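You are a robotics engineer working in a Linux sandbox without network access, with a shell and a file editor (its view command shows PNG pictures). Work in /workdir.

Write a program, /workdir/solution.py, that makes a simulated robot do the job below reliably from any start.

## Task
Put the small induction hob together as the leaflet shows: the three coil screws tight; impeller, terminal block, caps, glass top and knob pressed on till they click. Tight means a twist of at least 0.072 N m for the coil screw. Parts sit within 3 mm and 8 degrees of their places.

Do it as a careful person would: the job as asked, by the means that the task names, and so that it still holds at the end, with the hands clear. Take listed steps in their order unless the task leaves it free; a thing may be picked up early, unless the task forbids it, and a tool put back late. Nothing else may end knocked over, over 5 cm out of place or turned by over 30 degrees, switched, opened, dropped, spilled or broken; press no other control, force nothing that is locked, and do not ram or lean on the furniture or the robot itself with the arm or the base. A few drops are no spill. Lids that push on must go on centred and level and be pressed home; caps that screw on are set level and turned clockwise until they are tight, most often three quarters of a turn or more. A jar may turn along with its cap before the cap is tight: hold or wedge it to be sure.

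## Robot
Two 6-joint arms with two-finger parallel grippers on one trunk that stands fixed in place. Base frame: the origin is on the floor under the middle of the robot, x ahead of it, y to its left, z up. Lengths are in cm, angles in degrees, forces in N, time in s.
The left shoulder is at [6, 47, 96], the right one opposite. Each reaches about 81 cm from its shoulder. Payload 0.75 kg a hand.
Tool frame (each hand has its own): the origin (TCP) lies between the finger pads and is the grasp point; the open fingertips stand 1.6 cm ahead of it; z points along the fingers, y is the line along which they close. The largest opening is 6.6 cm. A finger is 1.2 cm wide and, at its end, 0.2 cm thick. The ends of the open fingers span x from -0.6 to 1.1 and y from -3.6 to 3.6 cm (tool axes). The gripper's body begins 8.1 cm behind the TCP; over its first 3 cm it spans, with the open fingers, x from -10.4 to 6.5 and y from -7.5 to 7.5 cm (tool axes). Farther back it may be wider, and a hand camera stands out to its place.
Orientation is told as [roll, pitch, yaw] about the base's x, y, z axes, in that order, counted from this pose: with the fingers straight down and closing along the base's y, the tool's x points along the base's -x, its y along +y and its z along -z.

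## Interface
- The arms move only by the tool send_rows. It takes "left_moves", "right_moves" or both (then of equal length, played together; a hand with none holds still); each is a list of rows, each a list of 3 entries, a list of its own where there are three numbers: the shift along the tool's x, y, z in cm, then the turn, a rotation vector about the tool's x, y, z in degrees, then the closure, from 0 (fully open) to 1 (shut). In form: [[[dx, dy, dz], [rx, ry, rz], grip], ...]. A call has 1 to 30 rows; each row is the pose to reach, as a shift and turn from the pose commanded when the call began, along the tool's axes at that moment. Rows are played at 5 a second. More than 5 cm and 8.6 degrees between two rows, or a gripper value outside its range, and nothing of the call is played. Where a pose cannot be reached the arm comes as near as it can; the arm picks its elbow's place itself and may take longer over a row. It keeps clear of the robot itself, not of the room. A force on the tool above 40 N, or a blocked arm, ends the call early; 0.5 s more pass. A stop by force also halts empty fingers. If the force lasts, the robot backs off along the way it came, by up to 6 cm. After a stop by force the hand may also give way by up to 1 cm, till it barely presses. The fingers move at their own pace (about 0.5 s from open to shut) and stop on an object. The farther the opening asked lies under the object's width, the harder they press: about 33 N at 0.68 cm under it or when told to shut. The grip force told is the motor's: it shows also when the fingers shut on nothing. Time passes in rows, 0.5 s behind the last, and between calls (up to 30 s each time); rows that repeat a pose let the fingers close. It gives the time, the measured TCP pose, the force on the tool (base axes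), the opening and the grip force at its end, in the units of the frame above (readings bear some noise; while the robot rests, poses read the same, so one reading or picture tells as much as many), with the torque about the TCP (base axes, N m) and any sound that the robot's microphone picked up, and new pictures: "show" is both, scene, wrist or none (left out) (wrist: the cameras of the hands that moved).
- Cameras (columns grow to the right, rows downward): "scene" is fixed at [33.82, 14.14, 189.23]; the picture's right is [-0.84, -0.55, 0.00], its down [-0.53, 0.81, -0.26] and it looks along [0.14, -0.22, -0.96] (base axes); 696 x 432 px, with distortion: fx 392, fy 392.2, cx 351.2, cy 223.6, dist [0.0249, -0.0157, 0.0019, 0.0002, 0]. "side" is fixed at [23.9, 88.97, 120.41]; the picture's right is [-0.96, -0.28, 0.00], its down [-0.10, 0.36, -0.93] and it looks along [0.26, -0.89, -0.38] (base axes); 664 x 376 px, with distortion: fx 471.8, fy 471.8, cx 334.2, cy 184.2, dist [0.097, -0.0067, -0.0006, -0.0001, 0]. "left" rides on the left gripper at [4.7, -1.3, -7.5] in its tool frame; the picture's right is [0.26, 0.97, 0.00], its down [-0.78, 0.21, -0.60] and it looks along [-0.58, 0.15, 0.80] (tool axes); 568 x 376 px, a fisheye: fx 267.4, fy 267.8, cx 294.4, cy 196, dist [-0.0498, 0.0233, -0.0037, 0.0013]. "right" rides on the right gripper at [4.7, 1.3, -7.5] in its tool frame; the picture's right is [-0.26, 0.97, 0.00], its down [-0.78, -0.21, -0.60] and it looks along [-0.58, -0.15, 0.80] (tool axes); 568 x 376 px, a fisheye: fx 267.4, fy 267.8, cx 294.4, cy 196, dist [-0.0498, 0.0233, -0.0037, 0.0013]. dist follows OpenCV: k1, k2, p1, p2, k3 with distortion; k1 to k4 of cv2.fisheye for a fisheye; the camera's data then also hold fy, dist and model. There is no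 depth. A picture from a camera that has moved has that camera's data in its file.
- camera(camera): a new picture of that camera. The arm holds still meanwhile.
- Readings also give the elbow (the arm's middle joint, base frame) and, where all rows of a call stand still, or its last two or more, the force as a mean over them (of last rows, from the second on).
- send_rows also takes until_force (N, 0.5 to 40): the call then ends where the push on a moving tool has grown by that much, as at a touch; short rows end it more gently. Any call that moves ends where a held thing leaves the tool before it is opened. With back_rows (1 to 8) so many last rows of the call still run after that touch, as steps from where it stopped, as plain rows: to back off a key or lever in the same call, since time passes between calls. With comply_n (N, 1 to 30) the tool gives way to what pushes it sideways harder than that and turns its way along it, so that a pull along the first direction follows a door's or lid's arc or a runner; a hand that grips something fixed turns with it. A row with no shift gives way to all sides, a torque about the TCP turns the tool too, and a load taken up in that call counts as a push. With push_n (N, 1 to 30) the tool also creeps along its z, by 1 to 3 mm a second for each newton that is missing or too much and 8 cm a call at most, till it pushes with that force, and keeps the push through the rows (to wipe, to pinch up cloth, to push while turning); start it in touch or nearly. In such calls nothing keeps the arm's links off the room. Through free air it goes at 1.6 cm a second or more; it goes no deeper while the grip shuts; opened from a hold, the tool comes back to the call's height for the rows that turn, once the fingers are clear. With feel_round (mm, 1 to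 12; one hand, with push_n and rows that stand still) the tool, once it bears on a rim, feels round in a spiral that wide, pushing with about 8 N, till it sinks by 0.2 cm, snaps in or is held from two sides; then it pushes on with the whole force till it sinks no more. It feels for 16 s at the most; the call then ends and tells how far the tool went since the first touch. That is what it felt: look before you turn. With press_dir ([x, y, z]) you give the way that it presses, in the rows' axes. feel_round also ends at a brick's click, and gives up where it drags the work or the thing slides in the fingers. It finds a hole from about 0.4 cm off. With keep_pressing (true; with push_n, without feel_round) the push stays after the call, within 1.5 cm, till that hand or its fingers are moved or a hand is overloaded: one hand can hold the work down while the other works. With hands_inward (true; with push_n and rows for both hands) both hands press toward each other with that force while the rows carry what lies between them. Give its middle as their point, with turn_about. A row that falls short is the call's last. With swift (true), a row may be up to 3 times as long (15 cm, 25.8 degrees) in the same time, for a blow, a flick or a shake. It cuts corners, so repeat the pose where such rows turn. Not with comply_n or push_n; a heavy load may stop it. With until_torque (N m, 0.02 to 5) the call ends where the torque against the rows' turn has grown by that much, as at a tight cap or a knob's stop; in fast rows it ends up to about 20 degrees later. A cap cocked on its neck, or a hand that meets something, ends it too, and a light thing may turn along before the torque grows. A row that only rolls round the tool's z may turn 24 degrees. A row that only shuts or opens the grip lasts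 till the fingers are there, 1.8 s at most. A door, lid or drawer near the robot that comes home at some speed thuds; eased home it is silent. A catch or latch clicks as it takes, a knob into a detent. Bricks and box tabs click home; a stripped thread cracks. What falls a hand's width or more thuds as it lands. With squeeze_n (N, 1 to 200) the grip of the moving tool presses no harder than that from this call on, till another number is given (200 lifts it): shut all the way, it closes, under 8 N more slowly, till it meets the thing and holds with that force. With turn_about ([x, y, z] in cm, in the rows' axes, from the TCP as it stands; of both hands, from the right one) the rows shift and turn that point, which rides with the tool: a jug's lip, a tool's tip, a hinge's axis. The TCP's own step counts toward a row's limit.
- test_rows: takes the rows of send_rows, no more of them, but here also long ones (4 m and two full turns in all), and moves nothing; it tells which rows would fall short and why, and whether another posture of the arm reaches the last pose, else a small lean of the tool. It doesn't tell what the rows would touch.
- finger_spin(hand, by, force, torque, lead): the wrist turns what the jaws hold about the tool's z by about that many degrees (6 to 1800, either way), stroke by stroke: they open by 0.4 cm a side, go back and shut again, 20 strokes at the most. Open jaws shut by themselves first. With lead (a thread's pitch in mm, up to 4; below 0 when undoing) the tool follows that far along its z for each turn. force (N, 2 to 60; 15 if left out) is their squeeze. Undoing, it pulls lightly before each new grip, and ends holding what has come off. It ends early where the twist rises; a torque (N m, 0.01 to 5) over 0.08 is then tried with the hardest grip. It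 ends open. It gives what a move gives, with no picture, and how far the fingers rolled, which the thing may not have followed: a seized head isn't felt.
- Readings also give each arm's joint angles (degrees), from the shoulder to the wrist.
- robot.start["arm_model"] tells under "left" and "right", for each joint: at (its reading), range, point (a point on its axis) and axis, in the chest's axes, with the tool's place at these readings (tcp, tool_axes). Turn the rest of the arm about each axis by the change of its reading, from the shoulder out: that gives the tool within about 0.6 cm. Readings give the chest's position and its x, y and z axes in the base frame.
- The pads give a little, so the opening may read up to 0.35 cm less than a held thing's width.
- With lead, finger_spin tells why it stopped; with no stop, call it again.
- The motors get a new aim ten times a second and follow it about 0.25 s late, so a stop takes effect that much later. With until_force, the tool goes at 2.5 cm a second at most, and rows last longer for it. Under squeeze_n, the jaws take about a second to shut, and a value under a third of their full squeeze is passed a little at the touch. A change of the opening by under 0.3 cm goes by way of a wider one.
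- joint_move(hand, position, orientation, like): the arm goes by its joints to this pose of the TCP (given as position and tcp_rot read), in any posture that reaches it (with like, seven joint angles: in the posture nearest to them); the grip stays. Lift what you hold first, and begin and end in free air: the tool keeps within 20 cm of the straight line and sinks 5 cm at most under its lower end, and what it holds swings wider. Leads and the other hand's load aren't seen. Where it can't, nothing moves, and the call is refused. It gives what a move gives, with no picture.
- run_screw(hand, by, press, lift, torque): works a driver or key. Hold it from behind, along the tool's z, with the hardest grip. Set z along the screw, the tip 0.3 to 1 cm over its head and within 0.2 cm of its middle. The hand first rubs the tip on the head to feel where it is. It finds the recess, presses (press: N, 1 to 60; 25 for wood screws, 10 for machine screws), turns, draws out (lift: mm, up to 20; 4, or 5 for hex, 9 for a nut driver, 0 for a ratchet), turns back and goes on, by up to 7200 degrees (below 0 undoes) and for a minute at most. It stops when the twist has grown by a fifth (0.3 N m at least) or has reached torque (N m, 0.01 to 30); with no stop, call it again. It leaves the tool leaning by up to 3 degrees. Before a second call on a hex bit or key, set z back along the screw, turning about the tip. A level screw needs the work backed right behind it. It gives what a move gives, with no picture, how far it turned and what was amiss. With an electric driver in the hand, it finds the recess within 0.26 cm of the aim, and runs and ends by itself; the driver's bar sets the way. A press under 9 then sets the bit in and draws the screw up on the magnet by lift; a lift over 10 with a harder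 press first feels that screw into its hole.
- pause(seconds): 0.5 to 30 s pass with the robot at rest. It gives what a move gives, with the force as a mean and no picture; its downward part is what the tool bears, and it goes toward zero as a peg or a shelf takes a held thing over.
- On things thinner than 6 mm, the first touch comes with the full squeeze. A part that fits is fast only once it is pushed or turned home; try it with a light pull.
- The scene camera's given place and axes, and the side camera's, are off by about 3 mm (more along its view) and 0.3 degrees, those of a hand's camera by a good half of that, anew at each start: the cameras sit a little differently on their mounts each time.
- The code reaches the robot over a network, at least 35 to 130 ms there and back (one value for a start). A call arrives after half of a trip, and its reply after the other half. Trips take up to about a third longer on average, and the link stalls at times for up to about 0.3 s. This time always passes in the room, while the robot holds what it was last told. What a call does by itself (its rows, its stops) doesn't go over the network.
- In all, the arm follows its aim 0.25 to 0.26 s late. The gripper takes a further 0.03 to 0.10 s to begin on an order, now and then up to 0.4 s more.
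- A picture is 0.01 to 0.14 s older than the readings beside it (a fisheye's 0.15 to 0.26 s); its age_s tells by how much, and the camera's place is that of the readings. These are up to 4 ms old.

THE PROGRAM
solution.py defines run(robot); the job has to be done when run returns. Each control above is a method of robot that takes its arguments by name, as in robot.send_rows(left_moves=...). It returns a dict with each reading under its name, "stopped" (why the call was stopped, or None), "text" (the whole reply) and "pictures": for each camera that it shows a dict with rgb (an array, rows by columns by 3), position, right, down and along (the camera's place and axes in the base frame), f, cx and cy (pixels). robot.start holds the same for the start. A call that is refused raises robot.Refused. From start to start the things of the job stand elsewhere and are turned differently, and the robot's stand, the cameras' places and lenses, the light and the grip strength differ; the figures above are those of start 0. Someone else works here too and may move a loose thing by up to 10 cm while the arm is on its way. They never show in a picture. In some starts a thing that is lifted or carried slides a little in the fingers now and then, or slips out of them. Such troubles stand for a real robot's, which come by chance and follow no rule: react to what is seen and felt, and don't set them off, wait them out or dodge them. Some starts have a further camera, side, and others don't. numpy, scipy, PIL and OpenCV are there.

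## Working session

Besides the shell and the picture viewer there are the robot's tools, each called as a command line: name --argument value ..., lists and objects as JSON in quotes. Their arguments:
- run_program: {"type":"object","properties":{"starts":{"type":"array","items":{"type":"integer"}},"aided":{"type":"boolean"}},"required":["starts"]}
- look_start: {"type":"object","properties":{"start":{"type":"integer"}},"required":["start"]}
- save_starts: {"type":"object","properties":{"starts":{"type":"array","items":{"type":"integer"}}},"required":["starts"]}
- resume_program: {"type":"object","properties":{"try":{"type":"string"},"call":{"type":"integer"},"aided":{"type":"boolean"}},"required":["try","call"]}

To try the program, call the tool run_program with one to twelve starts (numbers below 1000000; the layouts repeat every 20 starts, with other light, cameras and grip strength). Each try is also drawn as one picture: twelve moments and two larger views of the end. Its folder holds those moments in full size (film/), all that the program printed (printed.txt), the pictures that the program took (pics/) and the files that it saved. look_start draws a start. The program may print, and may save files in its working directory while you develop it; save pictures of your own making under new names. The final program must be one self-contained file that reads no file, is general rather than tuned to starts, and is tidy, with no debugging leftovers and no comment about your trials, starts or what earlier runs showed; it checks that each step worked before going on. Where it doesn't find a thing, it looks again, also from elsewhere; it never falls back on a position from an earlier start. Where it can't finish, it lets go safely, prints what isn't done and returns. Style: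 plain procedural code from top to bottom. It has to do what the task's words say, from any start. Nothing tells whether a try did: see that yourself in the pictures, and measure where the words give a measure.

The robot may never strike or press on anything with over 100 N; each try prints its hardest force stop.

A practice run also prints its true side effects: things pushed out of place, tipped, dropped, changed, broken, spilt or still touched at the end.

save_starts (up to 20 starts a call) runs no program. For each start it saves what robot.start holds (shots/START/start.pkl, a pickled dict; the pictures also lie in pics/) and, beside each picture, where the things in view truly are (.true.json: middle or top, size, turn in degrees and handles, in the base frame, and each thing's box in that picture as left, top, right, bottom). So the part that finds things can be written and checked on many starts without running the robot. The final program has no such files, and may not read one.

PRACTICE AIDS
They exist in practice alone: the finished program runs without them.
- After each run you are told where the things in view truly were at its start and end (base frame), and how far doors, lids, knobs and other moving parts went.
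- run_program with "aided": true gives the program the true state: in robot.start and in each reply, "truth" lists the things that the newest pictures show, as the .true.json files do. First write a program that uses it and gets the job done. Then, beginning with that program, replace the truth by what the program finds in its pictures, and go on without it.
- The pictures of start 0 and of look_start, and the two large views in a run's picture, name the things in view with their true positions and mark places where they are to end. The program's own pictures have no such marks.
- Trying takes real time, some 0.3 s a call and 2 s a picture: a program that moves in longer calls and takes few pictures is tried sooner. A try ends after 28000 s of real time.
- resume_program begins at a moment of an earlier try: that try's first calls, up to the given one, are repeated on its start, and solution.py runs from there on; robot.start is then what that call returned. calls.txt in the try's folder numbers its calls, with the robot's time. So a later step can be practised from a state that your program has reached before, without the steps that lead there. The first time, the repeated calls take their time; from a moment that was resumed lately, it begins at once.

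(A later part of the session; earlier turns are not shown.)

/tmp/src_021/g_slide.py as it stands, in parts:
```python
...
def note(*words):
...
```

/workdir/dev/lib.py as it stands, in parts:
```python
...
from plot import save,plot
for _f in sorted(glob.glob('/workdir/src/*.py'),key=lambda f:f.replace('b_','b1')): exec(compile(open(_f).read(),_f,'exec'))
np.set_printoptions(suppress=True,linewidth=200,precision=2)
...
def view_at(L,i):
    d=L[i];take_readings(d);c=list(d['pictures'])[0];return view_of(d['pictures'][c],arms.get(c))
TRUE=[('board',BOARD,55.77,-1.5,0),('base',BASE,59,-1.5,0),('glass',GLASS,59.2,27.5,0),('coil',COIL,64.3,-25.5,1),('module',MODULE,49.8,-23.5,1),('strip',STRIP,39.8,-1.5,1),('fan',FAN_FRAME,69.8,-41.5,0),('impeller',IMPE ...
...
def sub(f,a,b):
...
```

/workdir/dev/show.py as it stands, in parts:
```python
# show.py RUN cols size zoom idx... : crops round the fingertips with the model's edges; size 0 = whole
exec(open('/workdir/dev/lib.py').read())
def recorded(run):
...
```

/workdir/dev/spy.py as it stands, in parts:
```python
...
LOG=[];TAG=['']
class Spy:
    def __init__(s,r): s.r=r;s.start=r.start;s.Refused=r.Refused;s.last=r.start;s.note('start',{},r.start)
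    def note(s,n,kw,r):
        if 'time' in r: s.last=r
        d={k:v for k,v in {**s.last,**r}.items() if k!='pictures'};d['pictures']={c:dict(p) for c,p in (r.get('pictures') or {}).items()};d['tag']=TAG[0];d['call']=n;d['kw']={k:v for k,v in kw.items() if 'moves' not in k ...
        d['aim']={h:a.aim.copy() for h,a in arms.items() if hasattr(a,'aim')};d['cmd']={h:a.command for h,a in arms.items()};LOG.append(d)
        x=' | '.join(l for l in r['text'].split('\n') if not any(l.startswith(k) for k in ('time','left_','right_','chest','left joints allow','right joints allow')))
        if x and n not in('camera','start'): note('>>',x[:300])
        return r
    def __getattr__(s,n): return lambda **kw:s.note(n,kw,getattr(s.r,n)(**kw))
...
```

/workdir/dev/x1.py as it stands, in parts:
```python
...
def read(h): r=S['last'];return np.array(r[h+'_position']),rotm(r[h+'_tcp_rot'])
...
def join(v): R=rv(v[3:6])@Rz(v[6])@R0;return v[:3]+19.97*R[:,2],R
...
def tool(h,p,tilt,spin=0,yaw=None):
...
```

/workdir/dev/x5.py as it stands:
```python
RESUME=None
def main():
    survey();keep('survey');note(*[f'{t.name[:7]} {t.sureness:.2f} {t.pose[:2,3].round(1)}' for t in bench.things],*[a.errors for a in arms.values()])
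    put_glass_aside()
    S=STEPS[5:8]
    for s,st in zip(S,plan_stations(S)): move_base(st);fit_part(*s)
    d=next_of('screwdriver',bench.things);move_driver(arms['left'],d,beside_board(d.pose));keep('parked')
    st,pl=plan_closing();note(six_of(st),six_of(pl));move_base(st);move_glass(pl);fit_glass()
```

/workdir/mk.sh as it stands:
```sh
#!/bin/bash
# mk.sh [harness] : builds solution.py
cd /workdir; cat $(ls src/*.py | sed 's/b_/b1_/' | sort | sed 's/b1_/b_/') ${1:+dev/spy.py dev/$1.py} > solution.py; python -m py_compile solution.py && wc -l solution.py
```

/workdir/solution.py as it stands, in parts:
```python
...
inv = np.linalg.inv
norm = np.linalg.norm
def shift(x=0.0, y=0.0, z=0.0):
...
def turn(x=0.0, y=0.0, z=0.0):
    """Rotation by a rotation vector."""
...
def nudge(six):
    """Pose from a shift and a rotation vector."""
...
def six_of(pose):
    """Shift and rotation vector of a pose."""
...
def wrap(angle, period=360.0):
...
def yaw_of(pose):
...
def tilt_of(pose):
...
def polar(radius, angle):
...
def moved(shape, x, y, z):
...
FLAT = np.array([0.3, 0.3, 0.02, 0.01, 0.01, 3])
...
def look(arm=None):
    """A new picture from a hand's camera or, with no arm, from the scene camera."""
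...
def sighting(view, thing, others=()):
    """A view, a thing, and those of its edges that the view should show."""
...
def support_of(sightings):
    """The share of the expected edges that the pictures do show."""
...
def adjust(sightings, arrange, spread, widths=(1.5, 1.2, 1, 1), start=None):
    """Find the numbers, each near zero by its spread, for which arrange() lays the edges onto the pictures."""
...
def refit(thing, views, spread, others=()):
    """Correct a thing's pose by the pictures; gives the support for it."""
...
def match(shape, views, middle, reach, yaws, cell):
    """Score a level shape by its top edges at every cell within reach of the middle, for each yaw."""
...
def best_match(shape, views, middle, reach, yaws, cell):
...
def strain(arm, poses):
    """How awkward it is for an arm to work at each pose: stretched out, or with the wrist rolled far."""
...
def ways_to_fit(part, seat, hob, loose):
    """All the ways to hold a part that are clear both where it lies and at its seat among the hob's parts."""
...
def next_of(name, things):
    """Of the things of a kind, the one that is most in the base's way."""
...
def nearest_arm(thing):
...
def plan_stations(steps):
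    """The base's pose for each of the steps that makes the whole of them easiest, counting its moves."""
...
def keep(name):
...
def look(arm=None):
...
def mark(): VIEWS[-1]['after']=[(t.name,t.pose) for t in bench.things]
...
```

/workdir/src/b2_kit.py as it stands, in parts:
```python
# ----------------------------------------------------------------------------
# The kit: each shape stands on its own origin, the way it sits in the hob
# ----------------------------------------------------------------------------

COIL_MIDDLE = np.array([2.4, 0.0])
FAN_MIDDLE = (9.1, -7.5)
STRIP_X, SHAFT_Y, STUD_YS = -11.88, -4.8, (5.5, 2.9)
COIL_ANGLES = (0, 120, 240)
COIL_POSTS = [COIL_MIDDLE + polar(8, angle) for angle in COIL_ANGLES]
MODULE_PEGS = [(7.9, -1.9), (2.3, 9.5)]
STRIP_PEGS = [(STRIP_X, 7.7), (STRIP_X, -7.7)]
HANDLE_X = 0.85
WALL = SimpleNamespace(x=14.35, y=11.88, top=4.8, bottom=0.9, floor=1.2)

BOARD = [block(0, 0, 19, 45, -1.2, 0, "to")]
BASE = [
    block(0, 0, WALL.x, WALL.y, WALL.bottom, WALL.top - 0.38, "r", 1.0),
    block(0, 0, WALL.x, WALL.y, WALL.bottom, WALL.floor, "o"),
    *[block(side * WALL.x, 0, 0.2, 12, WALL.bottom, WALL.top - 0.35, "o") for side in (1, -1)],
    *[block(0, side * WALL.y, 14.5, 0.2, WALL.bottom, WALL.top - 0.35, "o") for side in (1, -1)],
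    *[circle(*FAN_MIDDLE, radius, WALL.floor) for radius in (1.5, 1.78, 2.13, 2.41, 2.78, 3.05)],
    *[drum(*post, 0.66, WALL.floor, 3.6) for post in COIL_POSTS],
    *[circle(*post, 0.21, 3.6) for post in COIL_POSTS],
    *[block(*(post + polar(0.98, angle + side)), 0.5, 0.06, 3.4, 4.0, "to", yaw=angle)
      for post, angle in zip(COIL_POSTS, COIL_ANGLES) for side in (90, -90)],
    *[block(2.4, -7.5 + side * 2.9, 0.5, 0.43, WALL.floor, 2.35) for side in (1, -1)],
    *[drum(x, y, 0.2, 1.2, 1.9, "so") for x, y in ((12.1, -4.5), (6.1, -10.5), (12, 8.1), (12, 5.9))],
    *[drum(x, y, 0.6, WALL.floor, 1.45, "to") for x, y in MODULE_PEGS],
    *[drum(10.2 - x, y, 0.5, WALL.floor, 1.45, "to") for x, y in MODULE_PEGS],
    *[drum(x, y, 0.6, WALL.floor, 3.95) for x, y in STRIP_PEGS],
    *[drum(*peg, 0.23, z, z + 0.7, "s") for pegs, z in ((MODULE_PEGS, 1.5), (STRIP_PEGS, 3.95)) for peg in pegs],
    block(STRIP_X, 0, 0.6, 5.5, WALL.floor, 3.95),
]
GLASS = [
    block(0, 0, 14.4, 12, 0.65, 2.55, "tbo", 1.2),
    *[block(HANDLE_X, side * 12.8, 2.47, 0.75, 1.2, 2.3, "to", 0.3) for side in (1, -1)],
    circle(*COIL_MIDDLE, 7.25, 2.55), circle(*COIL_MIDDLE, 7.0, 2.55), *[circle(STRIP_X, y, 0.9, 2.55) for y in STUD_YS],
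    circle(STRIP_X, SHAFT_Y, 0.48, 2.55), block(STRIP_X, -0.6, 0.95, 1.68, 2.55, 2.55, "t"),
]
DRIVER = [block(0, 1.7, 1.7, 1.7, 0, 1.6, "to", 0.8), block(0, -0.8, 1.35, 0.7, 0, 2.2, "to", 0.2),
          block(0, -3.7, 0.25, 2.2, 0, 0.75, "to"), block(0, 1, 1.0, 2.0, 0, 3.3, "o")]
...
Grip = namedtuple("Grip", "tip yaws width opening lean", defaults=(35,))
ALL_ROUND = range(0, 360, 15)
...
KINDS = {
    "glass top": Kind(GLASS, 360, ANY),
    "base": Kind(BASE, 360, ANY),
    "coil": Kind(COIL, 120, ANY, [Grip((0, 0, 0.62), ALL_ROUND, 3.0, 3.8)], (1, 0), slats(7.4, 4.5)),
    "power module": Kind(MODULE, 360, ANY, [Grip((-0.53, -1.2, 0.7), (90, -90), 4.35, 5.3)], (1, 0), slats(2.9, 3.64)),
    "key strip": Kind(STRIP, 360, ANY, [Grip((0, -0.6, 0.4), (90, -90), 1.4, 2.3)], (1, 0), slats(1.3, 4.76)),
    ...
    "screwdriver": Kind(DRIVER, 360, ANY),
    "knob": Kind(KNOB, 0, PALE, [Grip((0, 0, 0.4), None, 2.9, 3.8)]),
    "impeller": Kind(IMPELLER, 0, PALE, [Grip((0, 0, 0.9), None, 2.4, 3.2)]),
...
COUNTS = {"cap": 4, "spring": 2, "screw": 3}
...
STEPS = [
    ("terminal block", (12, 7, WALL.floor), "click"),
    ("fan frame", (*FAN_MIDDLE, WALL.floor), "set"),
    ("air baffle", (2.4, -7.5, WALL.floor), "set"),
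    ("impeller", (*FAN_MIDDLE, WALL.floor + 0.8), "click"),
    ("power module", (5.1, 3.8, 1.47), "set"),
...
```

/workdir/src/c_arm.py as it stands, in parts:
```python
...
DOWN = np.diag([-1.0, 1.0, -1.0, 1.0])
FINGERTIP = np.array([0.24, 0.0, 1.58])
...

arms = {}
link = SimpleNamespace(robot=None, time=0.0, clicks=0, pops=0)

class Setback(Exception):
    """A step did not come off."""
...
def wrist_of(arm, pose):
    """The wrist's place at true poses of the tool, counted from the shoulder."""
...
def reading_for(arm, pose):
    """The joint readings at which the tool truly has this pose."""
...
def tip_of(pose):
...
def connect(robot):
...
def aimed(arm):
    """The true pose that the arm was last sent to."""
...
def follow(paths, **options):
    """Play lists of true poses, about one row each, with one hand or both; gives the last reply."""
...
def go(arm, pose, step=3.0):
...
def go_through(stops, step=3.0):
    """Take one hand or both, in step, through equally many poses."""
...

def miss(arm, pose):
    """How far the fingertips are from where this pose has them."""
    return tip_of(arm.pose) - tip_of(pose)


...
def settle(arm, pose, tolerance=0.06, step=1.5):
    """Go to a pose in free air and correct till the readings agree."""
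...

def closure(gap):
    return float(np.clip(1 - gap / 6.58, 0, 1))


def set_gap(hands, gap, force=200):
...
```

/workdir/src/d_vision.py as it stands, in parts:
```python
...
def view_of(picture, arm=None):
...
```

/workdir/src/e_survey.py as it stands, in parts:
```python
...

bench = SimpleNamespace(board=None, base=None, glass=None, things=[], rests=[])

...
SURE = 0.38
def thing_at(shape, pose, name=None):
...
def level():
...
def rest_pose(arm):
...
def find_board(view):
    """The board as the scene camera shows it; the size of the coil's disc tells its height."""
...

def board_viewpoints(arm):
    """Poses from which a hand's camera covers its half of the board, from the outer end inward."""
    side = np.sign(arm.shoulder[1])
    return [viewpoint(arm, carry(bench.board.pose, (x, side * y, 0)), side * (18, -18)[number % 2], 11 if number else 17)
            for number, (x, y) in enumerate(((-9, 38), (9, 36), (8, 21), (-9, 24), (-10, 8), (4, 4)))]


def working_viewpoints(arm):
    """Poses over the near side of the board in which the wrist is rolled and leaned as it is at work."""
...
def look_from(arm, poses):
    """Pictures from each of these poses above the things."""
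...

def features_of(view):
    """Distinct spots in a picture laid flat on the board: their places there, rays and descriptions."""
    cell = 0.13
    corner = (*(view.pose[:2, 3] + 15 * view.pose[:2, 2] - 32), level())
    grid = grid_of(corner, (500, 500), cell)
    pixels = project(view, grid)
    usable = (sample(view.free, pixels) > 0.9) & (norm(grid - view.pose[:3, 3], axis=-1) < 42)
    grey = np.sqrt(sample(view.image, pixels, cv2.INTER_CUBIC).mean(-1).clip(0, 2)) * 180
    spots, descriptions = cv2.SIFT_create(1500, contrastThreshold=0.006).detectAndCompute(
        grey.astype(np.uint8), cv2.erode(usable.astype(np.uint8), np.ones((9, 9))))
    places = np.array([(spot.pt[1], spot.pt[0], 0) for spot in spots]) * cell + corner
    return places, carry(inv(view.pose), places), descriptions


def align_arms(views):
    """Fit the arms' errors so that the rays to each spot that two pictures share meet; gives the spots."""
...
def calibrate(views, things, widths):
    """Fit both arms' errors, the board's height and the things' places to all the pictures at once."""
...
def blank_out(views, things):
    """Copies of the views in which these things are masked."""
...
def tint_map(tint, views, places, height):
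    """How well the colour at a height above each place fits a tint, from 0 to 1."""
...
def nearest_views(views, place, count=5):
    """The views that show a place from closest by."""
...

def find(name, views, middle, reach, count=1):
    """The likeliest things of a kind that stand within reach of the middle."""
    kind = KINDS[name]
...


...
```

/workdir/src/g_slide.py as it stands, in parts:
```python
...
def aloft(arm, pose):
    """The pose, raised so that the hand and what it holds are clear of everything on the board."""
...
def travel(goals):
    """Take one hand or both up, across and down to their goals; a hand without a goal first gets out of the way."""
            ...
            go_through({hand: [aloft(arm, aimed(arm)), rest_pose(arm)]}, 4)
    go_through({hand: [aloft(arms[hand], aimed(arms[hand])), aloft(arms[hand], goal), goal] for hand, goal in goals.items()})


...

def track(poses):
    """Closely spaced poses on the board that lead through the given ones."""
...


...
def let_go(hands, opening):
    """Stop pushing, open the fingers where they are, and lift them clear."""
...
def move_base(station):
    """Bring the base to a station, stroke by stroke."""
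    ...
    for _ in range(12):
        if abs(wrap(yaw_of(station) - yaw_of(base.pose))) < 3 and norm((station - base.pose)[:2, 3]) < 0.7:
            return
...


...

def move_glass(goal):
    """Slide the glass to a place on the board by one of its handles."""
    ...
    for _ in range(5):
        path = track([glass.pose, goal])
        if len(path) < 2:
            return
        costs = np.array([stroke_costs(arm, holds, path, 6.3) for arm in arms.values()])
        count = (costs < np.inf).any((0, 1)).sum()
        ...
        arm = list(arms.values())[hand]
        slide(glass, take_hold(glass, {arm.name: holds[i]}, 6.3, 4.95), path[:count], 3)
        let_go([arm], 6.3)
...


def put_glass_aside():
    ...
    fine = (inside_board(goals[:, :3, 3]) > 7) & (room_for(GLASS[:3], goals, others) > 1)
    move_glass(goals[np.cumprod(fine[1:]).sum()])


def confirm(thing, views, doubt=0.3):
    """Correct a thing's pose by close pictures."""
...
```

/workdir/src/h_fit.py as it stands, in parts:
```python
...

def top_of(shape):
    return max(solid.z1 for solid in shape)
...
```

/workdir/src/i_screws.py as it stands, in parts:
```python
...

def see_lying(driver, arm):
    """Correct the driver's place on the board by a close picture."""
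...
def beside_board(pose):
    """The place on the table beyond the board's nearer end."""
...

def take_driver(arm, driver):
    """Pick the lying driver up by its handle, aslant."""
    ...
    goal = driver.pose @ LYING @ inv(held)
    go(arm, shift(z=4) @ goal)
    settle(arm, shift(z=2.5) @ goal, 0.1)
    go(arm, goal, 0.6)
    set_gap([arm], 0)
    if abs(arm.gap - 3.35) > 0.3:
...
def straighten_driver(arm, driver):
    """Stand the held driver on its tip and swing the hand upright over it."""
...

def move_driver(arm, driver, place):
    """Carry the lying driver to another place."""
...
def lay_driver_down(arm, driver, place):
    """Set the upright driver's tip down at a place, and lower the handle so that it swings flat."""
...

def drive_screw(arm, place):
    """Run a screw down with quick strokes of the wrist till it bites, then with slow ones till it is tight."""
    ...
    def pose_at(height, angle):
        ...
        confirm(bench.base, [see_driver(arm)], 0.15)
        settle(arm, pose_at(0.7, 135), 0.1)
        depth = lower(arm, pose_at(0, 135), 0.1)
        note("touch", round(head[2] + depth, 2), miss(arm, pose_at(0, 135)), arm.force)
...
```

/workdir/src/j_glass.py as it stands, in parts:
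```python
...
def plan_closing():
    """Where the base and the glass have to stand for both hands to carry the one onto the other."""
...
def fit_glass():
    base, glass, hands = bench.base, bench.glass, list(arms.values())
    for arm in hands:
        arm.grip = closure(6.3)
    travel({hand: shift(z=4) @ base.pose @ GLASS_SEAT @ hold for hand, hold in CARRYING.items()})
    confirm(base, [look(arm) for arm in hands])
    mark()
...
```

```bash
cd /workdir && for r in 021 022 023; do cat runs/$r*/notes.txt | grep -E -- "----|down 0.4|down 0.15|down -0.1|seated" | sed 's/^[0-9]* c[0-9]* v[0-9]* //; s/^[0-9]* v[0-9]* //; s/\[ */[/g; s/  */ /g; s/ *\]/]/g' | sed -E 's/\[[^ ]+ [^ ]+ ([^ ]+)\]/\1/g' | tr '\n' ' ' | sed 's/----/\n/g' | cut -c1-160; done
```

```text
161 v-1 
 terminal block right 0 down 0.4 0.3 2.1 down 0.15 0.23 4.6 down -0.1 0.14 8.8 
 fan frame right 25 down 0.4 0.34 1.5 down 0.15 0.1 2.1 down -0.1 0.03 3.4 
 air baffle right 14 down 0.4 0.48 1.8 down 0.15 0.28 2.8 down -0.1 0.15 5.5 
 impeller right 0 
400 v-1 
 power module right 30 down 0.4 0.39 1.1 down 0.15 0.15 0.6 down -0.1 0.12 3.5 seated 0.06 

 key strip left 14 down 0.4 0.35 2.9 down 0.15 0.25 5.6 down -0.1 0.13 5.6 seated 0.11 
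 cap left 0 down 0.4 0.37 3.1 down 0.15 0.24 5.3 down -0.1 0.21 7.9 seated 0.1 
 cap left 14 down 0.4 0.3 3.1 down 0.15 0.23 3.5 down -0.1 0.18 8.8 seated 0.07 
 cap left 14 down 0.4 0.38 1.7 down 0.15 0.22 6. down -0.1 0.19 9.6 seated 0.06 
 cap left 0 
```

```bash
cd /workdir && python - <<'EOF'
exec(open('/workdir/dev/lib.py').read())
import re
def between(f,a,b,new):
    f='/workdir/src/'+f;s=open(f).read();i=s.index(a);j=s.index(b,i) if b else len(s);open(f,'w').write(s[:i]+new+s[j:])
open('/workdir/dev/lib.py','a').write('''def between(f,a,b,new):
    f='/workdir/src/'+f;s=open(f).read();i=s.index(a);j=s.index(b,i) if b else len(s);open(f,'w').write(s[:i]+new+s[j:])
''')
f='c_arm.py'
sub(f,'arms = {}\n','# Waist and elbow answer small commands worst.\nSTICKY = [0, 2]\n\narms = {}\n')
between(f,'def miss(arm, pose):','def closure(','''def working_point(arm, pose):
    """The foot of what the hand holds, or else its fingertips, at this pose of the tool."""
    return tip_of(pose) if arm.held is None else (pose @ arm.held)[:3, 3]


def miss(arm, pose):
    """How far the working point is from where this pose has it."""
    return working_point(arm, arm.pose) - working_point(arm, pose)


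def learn_lead(arm):
    """After a move through free air: correct the lead by what the joints that were to turn fell short."""
    short = np.clip(arm.aim - arm.q, -0.8, 0.8) * (abs(arm.edge - 0.5) > 0.05)
    arm.lead_fix = np.clip(0.97 * arm.lead_fix + short * (0.2 + 0.4 * np.array([1 - arm.edge, arm.edge])), -1.5, 1.5)
    arm.aim = arm.q


def creep(arm, pose):
    """Make a short move in which the hand tilts a little about its working point, so that the sticky joints can rest."""
    pivot = shift(*working_point(arm, pose))

    def tilted(angles):
        return pivot @ turn(*angles) @ inv(pivot) @ pose

    angles = least_squares(lambda angles: (reading_for(arm, tilted(angles)) - arm.aim)[STICKY], (0, 0)).x
    arm.edge[STICKY] = 0.5
    follow({arm.name: [tilted(angles.clip(-2, 2))]})


def home_in(arm, pose, heights):
    """Come down through free air to these heights over a pose, correcting on the way."""
    for height in heights:
        learn_lead(arm)
        creep(arm, shift(z=height) @ pose)
    for tolerance in (0.08, 0.1, 0.12):
        if norm(miss(arm, shift(z=heights[-1]) @ pose) * (1, 1, 0.2 if heights[-1] else 0.6)) > tolerance:
            learn_lead(arm)
            creep(arm, shift(z=heights[-1]) @ pose)


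def lower(arm, pose, start):
    """Go down toward a pose in short steps till something bears the hand; gives how far above the pose that is."""
    give = max(norm(wrist_of(arm, pose)) / 85, 0.5) ** 2
    for height in np.arange(start, -1.3, -0.3):
        creep(arm, shift(z=height) @ pose)
        if miss(arm, pose)[2] > height + give:
            break
    note("lowered", height, miss(arm, pose), arm.force)
    return miss(arm, pose)[2]


''')
f='e_survey.py'
sub(f,'things=[], rests=[])','things=[], rests=[], stations={})')
between(f,'def find(name',None,'''def find(name, shape, views, middle, reach, feet, count):
    """The likeliest poses for things of a kind that stand within reach of the middle, at one of these heights."""
    kind = KINDS[name]
    size = max(norm(solid[:2]) + max(solid.hx, solid.hy) for solid in shape if "t" in solid.use)
    cell = min(0.08 + 0.03 * size, 0.4)
    yaws = np.linspace(0, kind.period, int(np.radians(kind.period) * size / cell / 1.5) + 1, endpoint=False)
    guesses = []
    for foot in feet:
        scores, places = match(shape, views, np.r_[middle[:2], level() + foot], reach, yaws, cell)
        fit = np.ones(places.shape[:2])
        if kind.tint:
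            fit = 0.4 + 0.6 * tint_map(kind.tint, views, places, shape[0].z1)
        best = scores.max(0) * fit
        for _ in range(3 + count):
            i, j = np.unravel_index(best.argmax(), best.shape)
            for flip in (0, kind.period / 2) if name in ("base", "fan frame") else (0,):
                thing = thing_at(shape, shift(*places[i, j]) @ turn(z=yaws[scores[:, i, j].argmax()] + flip))
                support = refit(thing, nearest_views(views, places[i, j]), FLAT * (1, 1, 1, 1, 1, bool(kind.period) + 1e-4))
                guesses.append((0.6 * support * fit[i, j] + 0.4 * best[i, j], thing.pose))
            best[norm(places - places[i, j], axis=-1) < 1.2] = -1
    guesses.sort(key=lambda guess: -guess[0])
    note("find", name, np.array([sureness for sureness, _ in guesses[:count + 1]]), *[pose[:3, 3] for _, pose in guesses[:count]])
    return [pose for sureness, pose in guesses[:count] if sureness > SURE]


def locate(things, views):
    """Find things on the board, kind by kind, each in what the earlier ones leave in view; gives those that are missing."""
    missing = []
    for name, alike in itertools.groupby(things, lambda thing: thing.name):
        alike = list(alike)
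        reach = abs(bench.board.pose[:2, :2]) @ BOARD[0][2:4] - 1.2
        poses = find(name, alike[0].shape, views, bench.board.pose[:3, 3], reach, KINDS[name].feet, len(alike))
        for thing, pose in zip(alike, poses):
            thing.pose = pose
        missing += alike[len(poses):]
        views = blank_out(views, alike[:len(poses)])
    return missing


def locate_surely(things, views):
    """Find things in these views and, if need be, in more from elsewhere."""
    for swing in (-18, 45):
        if not locate(things, views):
            return
        views += look_over(swing)
    missing = locate(things, views)
    if missing:
        raise Setback(f"the {missing[0].name} is nowhere to be seen")


def square_up():
    """Of the turns at which a part looks the same, take the one nearest to how the base was laid out."""
    for thing in bench.things:
        period, askew = KINDS[thing.name].period, yaw_of(inv(bench.home) @ thing.pose)
        thing.pose = thing.pose @ turn(z=(wrap(askew, period) if period else 0) - askew)


def survey():
    """Look the board over with all cameras, learn the arms' errors, and find every thing."""
    for arm in arms.values():
        go_through({arm.name: [shift(z=4) @ aimed(arm), rest_pose(arm)]})
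    bench.board = find_board(look())
    views = [view for arm in arms.values() for view in look_from(arm, board_viewpoints(arm, 18) + working_viewpoints(arm))]
    align_arms(views)
    yaws = yaw_of(bench.board.pose) + np.arange(-1.5, 1.6, 0.5)
    bench.board.pose = best_match(BOARD, views, bench.board.pose[:3, 3], 2.5, yaws, 0.3)[1]
    things = [thing_at(kind.shape, None, name) for name, kind in KINDS.items() for _ in range(COUNTS.get(name, 1))]
    locate_surely(things[:3], views)
    for widths in (5, 5, 4, 4, 3, 3, 2, 2, 1.5, 1.5, 1), (2, 2, 1.5, 1.5, 1, 1, 1):
        calibrate(views, [bench.board, *things[:3]], widths)
    locate_surely(things, views)
    calibrate(views, [bench.board, *things], (2, 1.5, 1, 1))
    bench.things = things
    bench.glass, bench.base, bench.driver = (thing for thing in things if thing.name in ("glass top", "base", "screwdriver"))
    bench.home, bench.driver_home = bench.base.pose, bench.driver.pose
    square_up()
    bench.rests = [thing_at(KINDS[thing.name].rest, thing.pose) for thing in things if KINDS[thing.name].rest]


''')
sub(f,'def board_viewpoints(arm):','def board_viewpoints(arm, swing):')
sub(f,'side * (18, -18)[number % 2]','side * swing * (-1) ** number')
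sub(f,'def features_of(view):','''def look_over(swing=18):
    return [view for arm in arms.values() for view in look_from(arm, board_viewpoints(arm, swing))]


def features_of(view):''')
f='g_slide.py'
sub(f,'''        path = track([glass.pose, goal])
        if len(path) < 2:
            return
''','''        if is_near(glass.pose, goal, tolerance):
            return
        path = track([glass.pose, goal])
''')
sub(f,'def move_glass(goal):','def move_glass(goal, tolerance):');sub(f,'move_glass(goals[np.cumprod(fine[1:]).sum()])','move_glass(goals[np.cumprod(fine[1:]).sum()], 1.2)')
sub(f,'path[:count], 3)','path[:count], 2)')
sub(f,'if abs(wrap(yaw_of(station) - yaw_of(base.pose))) < 3 and norm((station - base.pose)[:2, 3]) < 0.7:','if is_near(base.pose, station, 0.7):')
sub(f,'def track(poses):','''def is_near(pose, goal, distance):
    return norm((goal - pose)[:2, 3]) < distance and abs(wrap(yaw_of(goal) - yaw_of(pose))) < 4.3 * distance


def track(poses):''')
between('h_fit.py','def top_of',None,'''# Where to try next, beside the place that the pictures give, when a part does not go in.
SEARCH = [(0, 0), (0, 0), *polar(0.17, np.arange(0, 360, 90)).T]


def refit_part(part, views, spread):
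    before = part.pose
    support = refit(part, views, np.multiply(spread, (1, 1, 1, 1, 1, bool(KINDS[part.name].period) + 1e-4)), bench.things)
    note("refit", part.name, round(support, 2), six_of(inv(before) @ part.pose))
    return support


def pick_up(part, way):
    """Look closely where a part is, grip it and lift it."""
    arm, grip = way.arm, way.grip
    arm.grip = closure(grip.opening)
    travel({arm.name: shift(z=3.5) @ part.pose @ way.take})
    if refit_part(part, [look(arm)], FLAT) < 0.4:
        raise Setback(f"the {part.name} is not where it was")
    goal = part.pose @ way.take
    learn_lead(arm)
    go(arm, shift(z=2) @ goal, 1.5)
    home_in(arm, goal, (1.5, 0.9, 0.4, 0))
    note("at grasp", miss(arm, goal), arm.force)
    if miss(arm, goal)[2] > 0.3:
        raise Setback(f"the fingers landed on the {part.name}")
    set_gap([arm], 0)
    note("closed", miss(arm, goal), arm.gap)
    if abs(arm.gap - grip.width) > 0.25:
        raise Setback(f"the fingers missed the {part.name}")
    arm.held = shift(*-(miss(arm, goal) @ goal[:3, :3]) * (1, 0, 1)) @ inv(way.take)
    go(arm, shift(z=3) @ goal, 0.7)


def see_in_hand(arm, part):
    """Correct a held part's pose, as it can shift and swing between the pads; gives the view with the part masked."""
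    view, pivot = look(arm), shift(*FINGERTIP - (0, 0, 0.4))

    def arrange(numbers):
        part.pose = view.tool.pose @ pivot @ nudge(numbers) @ inv(pivot) @ arm.held

    arrange(np.zeros(6))
    sightings = [sighting(view, part, bench.things)]
    loose = KINDS[part.name].period > 0
    numbers = adjust(sightings, arrange, (0.15, 0.03, 0.08, 0.3 + loose, 1 + 3 * loose, 0.01 + 2 * loose))
    note("in hand", round(support_of(sightings), 2), numbers)
    arm.held = inv(view.tool.pose) @ part.pose
    return blank_out([view], [part])[0]


def press(hands, forces):
    """Press down harder and harder till there is a click."""
    clicks = link.clicks
    for force in forces:
        if link.clicks == clicks:
            for arm in hands:
                arm.load = np.array([0, 0, -force])
            follow({arm.name: [shift(z=min(miss(arm, aimed(arm))[2], 0) - 0.04) @ aimed(arm)] * 2 for arm in hands})
            note("press", force, *[tip_of(arm.pose) for arm in hands], *[arm.force for arm in hands], link.clicks - clicks)
    for arm in hands:
        arm.load = np.zeros(3)


def set_in(arm, part, seat, how):
    """Bring a held part over its seat, lower it till it sits, and press it home if it is one that clicks."""
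    base, clicks = bench.base, link.clicks
    travel({arm.name: shift(z=4) @ base.pose @ seat @ inv(arm.held)})
    for offset in SEARCH:
        views = [see_in_hand(arm, part)]
        confirm(base, views, 0.15)
        learn_lead(arm)
        go(arm, shift(*offset, 2.1) @ base.pose @ seat @ inv(arm.held), 1.5)
        confirm(base, [*views, see_in_hand(arm, part)], 0.15)
        mark()
        goal = shift(*offset) @ base.pose @ seat @ inv(arm.held)
        home_in(arm, goal, (1.8, 1.4))
        if lower(arm, goal, 1.0) < 0.42:
            if how == "click" and link.clicks == clicks:
                press([arm], (4, 9, 14, 19))
            note("seated", miss(arm, goal))
            if how == "set" or link.clicks > clicks:
                return
        go(arm, shift(z=3.5) @ goal, 1)
    raise Setback(f"the {part.name} does not go in")


def check_seated(arm, part, seat):
    """Look whether a part that has been let go sits in its place."""
    view = look(arm)
    part.pose = bench.base.pose @ seat
    confirm(bench.base, [view], 0.15)
    part.pose = bench.base.pose @ seat
    support = refit_part(part, [view], (0.1, 0.1, 0.15, 2, 2, 2))
    mark()
    error = six_of(inv(bench.base.pose @ seat) @ part.pose)
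    if support < 0.35 or norm(error[:3]) > 0.3 or norm(error[3:]) > 8:
        note(f"DOUBT the {part.name} does not sit right")


def fit_part(name, place, how):
    part, seat = next_of(name, bench.things), shift(*place)
    ways = ways_to_fit(part, seat, bench.base.shape, bench.things + bench.rests)
    costs = [way.cost + strain(way.arm, bench.base.pose @ seat @ way.put) for way in ways]
    if min(costs, default=np.inf) == np.inf:
        raise Setback(f"there is no way to get the {name} to its seat")
    way = ways[np.argmin(costs)]
    arm = way.arm
    note("----", name, arm.name, round(tilt_of(way.take @ DOWN)), min(costs))
    pick_up(part, way)
    source = part.pose @ way.take
    arm.held = arm.held @ way.take @ inv(way.put)
    try:
        set_in(arm, part, seat, how)
    except Setback:
        if arm.gap > way.grip.width / 2:
            travel({arm.name: shift(z=2) @ source})
            home_in(arm, source, (1.6, 1.2))
            lower(arm, source, 0.8)
        raise
    let_go([arm], way.grip.opening)
    check_seated(arm, part, seat)
    build_in(part, place)


def build_in(part, place):
    """From now on the part counts as a piece of the base."""
    bench.things = [thing for thing in bench.things if thing is not part]
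    bench.base.shape = bench.base.shape + moved(part.shape, *place)


''')
f='i_screws.py'
sub(f,'''    go(arm, shift(z=4) @ goal)
    settle(arm, shift(z=2.5) @ goal, 0.1)
    go(arm, goal, 0.6)
''','''    go_through({arm.name: [shift(z=z) @ goal for z in (4.5, 3)]})
    home_in(arm, goal, (2.4, 1.6, 0.7, 0))
''')
sub(f,'''        settle(arm, pose_at(0.7, 135), 0.1)
''','''        go(arm, pose_at(1.1, 135), 1)
        home_in(arm, pose_at(0, 135), (0.8, 0.5))
''')
s=open('/workdir/src/'+f).read()
s=s.replace('(driver, arm)','(arm)').replace('(arm, driver, place)','(arm, place)').replace('(arm, driver)','(arm)')
i=s.index('def see_lying');s=s[:i]+re.sub(r'(?<![.\w])driver\.pose','bench.driver.pose',s[i:])
s+='''def tighten(place):
    """Take the driver, tighten one screw, and lay the driver down again."""
    arm = nearest_arm(bench.driver)
    take_driver(arm)
    try:
        straighten_driver(arm)
        drive_screw(arm, place)
    finally:
        if arm.gap > 2:
            lay_driver_down(arm, bench.driver_home)


'''
open('/workdir/src/'+f,'w').write(s)
sub('j_glass.py','''    base, glass, hands = bench.base, bench.glass, list(arms.values())
''','''    base, glass, hands = bench.base, bench.glass, list(arms.values())
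    station, place = plan_closing()
    move_base(station)
    move_glass(place, 0.7)
''')
sub('b2_kit.py','[Grip((0, 0, 0.4), None, 2.9, 3.8)]','[Grip((0, 0, 0.4), ALL_ROUND, 2.9, 3.8)]')
open('/workdir/src/k_run.py','w').write('''# ----------------------------------------------------------------------------
# The whole job
# ----------------------------------------------------------------------------

def do_step(number):
    """Bring the base to where one of the steps inside it can be done, and do that step."""
    name, place, how = STEPS[number]
    if number not in bench.stations:
        bench.stations = dict(enumerate(plan_stations(STEPS[number:]), number))
        note("stations", *[six_of(station)[[0, 1, 5]].round() for station in bench.stations.values()])
    move_base(bench.stations[number])
    if how == "drive":
        tighten(place)
    else:
        fit_part(name, place, how)


def lay_driver_aside():
    move_driver(nearest_arm(bench.driver), beside_board(bench.driver_home))


def put_driver_back():
    move_driver(nearest_arm(bench.driver), bench.driver_home)


def withdraw():
    """Open the fingers and take both hands clear of everything."""
    for arm in arms.values():
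        let_go([arm], arm.gap + 0.9)
    if bench.board:
        travel({})


def take_stock():
    """After a setback: find out anew where everything on the board is."""
    if bench.things:
        locate_surely([thing for thing in bench.things if thing.pose[2, 3] > level() - 0.6], look_over())
        square_up()
        bench.stations = {}


def persevere(task, action, *arguments):
    """Try an action several times; gives whether it came off."""
    for attempt in range(4):
        try:
            if attempt:
                withdraw()
                take_stock()
            action(*arguments)
            return True
        except (Setback, link.robot.Refused) as setback:
            print(f"Could not {task}: {setback}.")
            note("SETBACK", setback)
    return False


def list_tasks():
    return [
        ("find the parts", survey),
        ("slide the glass top aside", put_glass_aside),
        *[("tighten a screw" if how == "drive" else f"fit the {name}", do_step, number) for number, (name, _, how) in enumerate(STEPS)],
        ("lay the screwdriver aside", lay_driver_aside),
        ("fit the glass top", fit_glass),
        ("fit the knob", fit_part, "knob", (STRIP_X, SHAFT_Y, 6.9), "click"),
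        ("put the screwdriver back", put_driver_back),
        ("take the hands clear", withdraw),
    ]


def run(robot):
    connect(robot)
    tasks = list_tasks()
    while tasks and persevere(*tasks[0]):
        tasks.pop(0)
    if tasks:
        persevere(*tasks.pop())
    print("Not done: " + ", ".join(task[0] for task in tasks) + "." if tasks else "The hob is put together.")
''')
sub('g_slide.py','''    go_through({hand: [aloft(arms[hand], aimed(arms[hand])), aloft(arms[hand], goal), goal] for hand, goal in goals.items()})
''','''    if goals:
        go_through({hand: [aloft(arms[hand], aimed(arms[hand])), aloft(arms[hand], goal), goal] for hand, goal in goals.items()})
''')
open('/workdir/dev/x5.py','w').write('''RESUME=None;FIRST=0;LAST=23
def main():
    for i,t in enumerate(list_tasks()):
        if FIRST<=i<=LAST:
            t[1](*t[2:]);keep(f't{i+1}')
''')
EOF
./mk.sh x5; python -m pyflakes solution.py 2>/dev/null | head; grep -n "settle" src/*; free -m; du -sh runs; df -h /workdir | tail -1; ls -la runs/040_start7/log.pkl
```

```text
2011 solution.py
               total        used        free      shared  buff/cache   available
Mem:            3984         359        3546          13         302        3625
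Swap:              0           0           0
1.4G	runs
/dev/vda        252G  2.9G   79G   4% /
-rw-r--r-- 1 agent agent 32932636 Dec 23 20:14 runs/040_start7/log.pkl
```

```bash
cd /workdir && python - <<'EOF'
exec(open('/workdir/dev/lib.py').read())
sub('/workdir/dev/spy.py',"d['pictures']={c:dict(p) for c,p in (r.get('pictures') or {}).items()}","d['pictures']={c:{**p,'rgb':stash(p['rgb'],c)} for c,p in (r.get('pictures') or {}).items()}")
sub('/workdir/dev/spy.py',"class Spy:","def stash(rgb,c):\n    f=open('rgb.bin','ab');o=f.tell();b=cv2.imencode('.png',np.asarray(rgb,np.uint8),[cv2.IMWRITE_PNG_COMPRESSION,1])[1].tobytes();f.write(b);f.close();return (os.path.abspath('rgb.bin'),o,len(b))\nclass Spy:")
sub('/workdir/dev/lib.py',"c=list(d['pictures'])[0];return view_of(d['pictures'][c],arms.get(c))","c=list(d['pictures'])[0];p=d['pictures'][c]\n    if isinstance(p['rgb'],tuple): p={**p,'rgb':cv2.imdecode(np.fromfile(p['rgb'][0],np.uint8,p['rgb'][2],offset=p['rgb'][1]),1)}\n    return view_of(p,arms.get(c))")
EOF
./mk.sh x5
```

```text
2013 solution.py
```

run_program --starts '[13,15,16,19]' --aided true

```text
start 13: the program ran to its end; ended at 904 s after 589 calls; force stops 0; side effects: none; picture: runs/043_start13/film.png
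truly, at the start (base frame, cm): cooling fan frame middle [69.8, -41.5, 76.0], turned -90.0 degrees; green power module middle [49.8, -23.5, 77.1], turned -90.0 degrees; key and display strip middle [39.8, -1.5, 78.1], turned -90.0 degrees; touch key spring middle [52.8, -34.5, 76.0], turned -90.0 degrees; touch key spring middle [52.8, -39.0, 76.0], turned -90.0 degrees; air baffle middle [46.8, -41.5, 76.3], turned -90.0 degrees; induction coil middle [65.4, -25.5, 76.8], turned -90.0 degrees; sensor holder middle [52.8, -43.5, 75.9], turned -90.0 degrees; heat sensor middle [40.8, -32.5, 76.0], turned -90.0 degrees; fan impeller middle [60.3, -41.5, 75.9], turned -90.0 degrees; red retaining cap middle [39.8, 15.0, 75.8], turned -90.0 degrees; red retaining cap middle [39.8, 19.4, 75.8], turned -90.0 degrees; red retaining cap middle [39.8, 23.8, 75.8], turned -90.0 degrees; red retaining cap middle [39.8, 28.2, 75.8], turned -90.0 degrees; mains terminal block middle [46.8, -34.0, 76.0], turned -90.0 degrees; coil screw middle [40.8, -17.5, 75.8], turned -90.0 degrees
truly, at the end (base frame, cm): cooling fan frame middle [61.5, 7.8, 77.2], turned 0.0 degrees; green power module middle [50.2, 3.9, 77.7], turned 0.0 degrees; key and display strip middle [53.9, -13.2, 81.1], turned 0.0 degrees; touch key spring middle [48.3, -13.2, 80.2], turned -60.0 degrees; touch key spring middle [56.6, -44.9, 76.0], turned -66.0 degrees; air baffle middle [61.5, 1.1, 77.5], turned 0.0 degrees; induction coil middle [65.4, -25.5, 76.8], turned -90.0 degrees; sensor holder middle [52.8, -43.5, 75.9], turned -90.0 degrees; heat sensor middle [40.8, -32.5, 76.0], turned -90.0 degrees; fan impeller middle [61.5, 7.9, 77.9], turned 135.0 degrees; red retaining cap middle [46.2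, -13.2, 80.0], turned 15.0 degrees; red retaining cap middle [61.6, -13.2, 80.0], turned -30.0 degrees; red retaining cap middle [55.8, 6.6, 77.6], turned -96.0 degrees; red retaining cap middle [44.4, 1.0, 77.5], turned -79.0 degrees; mains terminal block middle [46.9, 10.8, 77.3], turned 0.0 degrees; glass hob top middle [59.2, 35.7, 76.5], turned -90.0 degrees
SETBACK the spring is not where it was

start 15: the program ran to its end; ended at 834 s after 610 calls; force stops 0; side effects: hob board is still touched; hob cap is still touched; picture: runs/043_start15/film.png
truly, at the start (base frame, cm): cooling fan frame middle [69.8, -41.5, 76.0], turned -90.0 degrees; green power module middle [49.8, -23.5, 77.1], turned -90.0 degrees; key and display strip middle [39.8, -1.5, 78.1], turned -90.0 degrees; touch key spring middle [52.8, -34.5, 76.0], turned -90.0 degrees; touch key spring middle [52.8, -39.0, 76.0], turned -90.0 degrees; air baffle middle [46.8, -41.5, 76.3], turned -90.0 degrees; induction coil middle [65.4, -25.5, 76.8], turned -90.0 degrees; sensor holder middle [52.8, -43.5, 75.9], turned -90.0 degrees; heat sensor middle [40.8, -32.5, 76.0], turned -90.0 degrees; fan impeller middle [60.3, -41.5, 75.9], turned -90.0 degrees; red retaining cap middle [39.8, 15.0, 75.8], turned -90.0 degrees; red retaining cap middle [39.8, 19.4, 75.8], turned -90.0 degrees; red retaining cap middle [39.8, 23.8, 75.8], turned -90.0 degrees; red retaining cap middle [39.8, 28.2, 75.8], turned -90.0 degrees; mains terminal block middle [46.8, -34.0, 76.0], turned -90.0 degrees; coil screw middle [40.8, -17.5, 75.8], turned -90.0 degrees
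truly, at the end (base frame, cm): cooling fan frame middle [67.3, 1.8, 77.2], turned -90.0 degrees; green power module middle [63.3, 13.1, 77.7], turned -90.0 degrees; key and display strip middle [46.2, 9.3, 81.1], turned -90.0 degrees; air baffle middle [60.6, 1.8, 77.5], turned -90.0 degrees; induction coil middle [65.4, -25.5, 76.8], turned -90.0 degrees; sensor holder middle [52.8, -43.5, 75.9], turned -90.0 degrees; heat sensor middle [40.8, -32.5, 76.0], turned -90.0 degrees; fan impeller middle [67.3, 1.9, 77.9], turned 45.0 degrees; red retaining cap middle [46.2, 17.0, 80.0], turned -104.0 degrees; red retaining cap middle [39.7, 19.3, 76.3], turned -67.0 degrees; red retaining cap middle [39.8, 23.8, 75.8], turned -90.0 degrees; red retaining cap middle [39.8, 28.2, 75.8], turned -90.0 degrees; mains terminal block middle [70.2, 16.4, 77.3], turned -89.0 degrees; coil screw middle [40.8, -17.5, 75.8], turned -90.0 degrees; coil screw middle [40.8, -21.5, 75.8], turned -90.0 degrees; coil screw middle [40.8, -25.5, 75.8], turned -90.0 degrees
SETBACK the cap does not go in

start 16: the program ran to its end; ended at 361 s after 189 calls; force stops 0; side effects: none; picture: runs/043_start16/film.png
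truly, at the start (base frame, cm): cooling fan frame middle [69.8, -41.5, 76.0], turned -90.0 degrees; green power module middle [49.8, -23.5, 77.1], turned -90.0 degrees; key and display strip middle [39.8, -1.5, 78.1], turned -90.0 degrees; touch key spring middle [52.8, -34.5, 76.0], turned -90.0 degrees; touch key spring middle [52.8, -39.0, 76.0], turned -90.0 degrees; air baffle middle [46.8, -41.5, 76.3], turned -90.0 degrees; induction coil middle [65.4, -25.5, 76.8], turned -90.0 degrees; sensor holder middle [52.8, -43.5, 75.9], turned -90.0 degrees; heat sensor middle [40.8, -32.5, 76.0], turned -90.0 degrees; fan impeller middle [60.3, -41.5, 75.9], turned -90.0 degrees; red retaining cap middle [39.8, 15.0, 75.8], turned -90.0 degrees; red retaining cap middle [39.8, 19.4, 75.8], turned -90.0 degrees; red retaining cap middle [39.8, 23.8, 75.8], turned -90.0 degrees; red retaining cap middle [39.8, 28.2, 75.8], turned -90.0 degrees; mains terminal block middle [46.8, -34.0, 76.0], turned -90.0 degrees; coil screw middle [40.8, -17.5, 75.8], turned -90.0 degrees
truly, at the end (base frame, cm): cooling fan frame middle [68.5, -37.7, 76.0], turned -92.0 degrees; green power module middle [49.8, -23.5, 77.1], turned -90.0 degrees; key and display strip middle [39.8, -1.5, 78.1], turned -90.0 degrees; touch key spring middle [52.8, -34.5, 76.0], turned -90.0 degrees; touch key spring middle [52.8, -39.0, 76.0], turned -90.0 degrees; air baffle middle [46.8, -41.5, 76.3], turned -90.0 degrees; induction coil middle [65.4, -25.5, 76.8], turned -90.0 degrees; sensor holder middle [52.8, -43.5, 75.9], turned -90.0 degrees; heat sensor middle [40.8, -32.5, 76.0], turned -90.0 degrees; fan impeller middle [60.3, -41.5, 75.9], turned -90.0 degrees; red retaining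 cap middle [39.8, 15.0, 75.8], turned -90.0 degrees; red retaining cap middle [39.8, 19.4, 75.8], turned -90.0 degrees; red retaining cap middle [39.8, 23.8, 75.8], turned -90.0 degrees; red retaining cap middle [39.8, 28.2, 75.8], turned -90.0 degrees; mains terminal block middle [61.2, -14.4, 77.3], turned -180.0 degrees; glass hob top middle [59.0, 36.1, 76.5], turned -90.0 degrees
SETBACK the fan frame is not where it was

start 19: the program ran to its end; ended at 1832 s after 1260 calls; force stops 0; side effects: none; picture: runs/043_start19/film.png
truly, at the start (base frame, cm): cooling fan frame middle [69.8, -41.5, 76.0], turned -90.0 degrees; green power module middle [49.8, -23.5, 77.1], turned -90.0 degrees; key and display strip middle [39.8, -1.5, 78.1], turned -90.0 degrees; touch key spring middle [52.8, -34.5, 76.0], turned -90.0 degrees; touch key spring middle [52.8, -39.0, 76.0], turned -90.0 degrees; air baffle middle [46.8, -41.5, 76.3], turned -90.0 degrees; induction coil middle [65.4, -25.5, 76.8], turned -90.0 degrees; sensor holder middle [52.8, -43.5, 75.9], turned -90.0 degrees; heat sensor middle [40.8, -32.5, 76.0], turned -90.0 degrees; fan impeller middle [60.3, -41.5, 75.9], turned -90.0 degrees; red retaining cap middle [39.8, 15.0, 75.8], turned -90.0 degrees; red retaining cap middle [39.8, 19.4, 75.8], turned -90.0 degrees; red retaining cap middle [39.8, 23.8, 75.8], turned -90.0 degrees; red retaining cap middle [39.8, 28.2, 75.8], turned -90.0 degrees; mains terminal block middle [46.8, -34.0, 76.0], turned -90.0 degrees; coil screw middle [40.8, -17.5, 75.8], turned -90.0 degrees
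truly, at the end (base frame, cm): cooling fan frame middle [65.3, 2.3, 77.2], turned -90.0 degrees; green power module middle [61.3, 13.6, 77.6], turned -90.0 degrees; key and display strip middle [44.4, 9.7, 81.1], turned -90.0 degrees; touch key spring middle [44.3, 15.2, 80.2], turned -165.0 degrees; touch key spring middle [44.4, 12.7, 80.2], turned -146.0 degrees; air baffle middle [58.7, 2.3, 77.5], turned -90.0 degrees; induction coil middle [59.6, 9.8, 79.4], turned -90.0 degrees; sensor holder middle [52.8, -43.5, 75.9], turned -90.0 degrees; heat sensor middle [40.8, -32.5, 76.0], turned -90.0 degrees; fan impeller middle [65.4, 2.3, 77.9], turned 44.0 degrees; red retaining cap middle [44.3, 17.4, 80.0], turned -74.0 degrees; red retaining cap middle [44.4, 2.0, 80.0], turned -119.0 degrees; red retaining cap middle [64.1, 7.9, 77.5], turned 176.0 degrees; red retaining cap middle [58.5, 19.3, 77.5], turned -169.0 degrees; mains terminal block middle [68.3, 16.9, 77.3], turned -89.0 degrees; coil screw middle [54.6, 16.7, 79.4], turned 14.0 degrees
SETBACK the screwdriver has shifted in the hand
```

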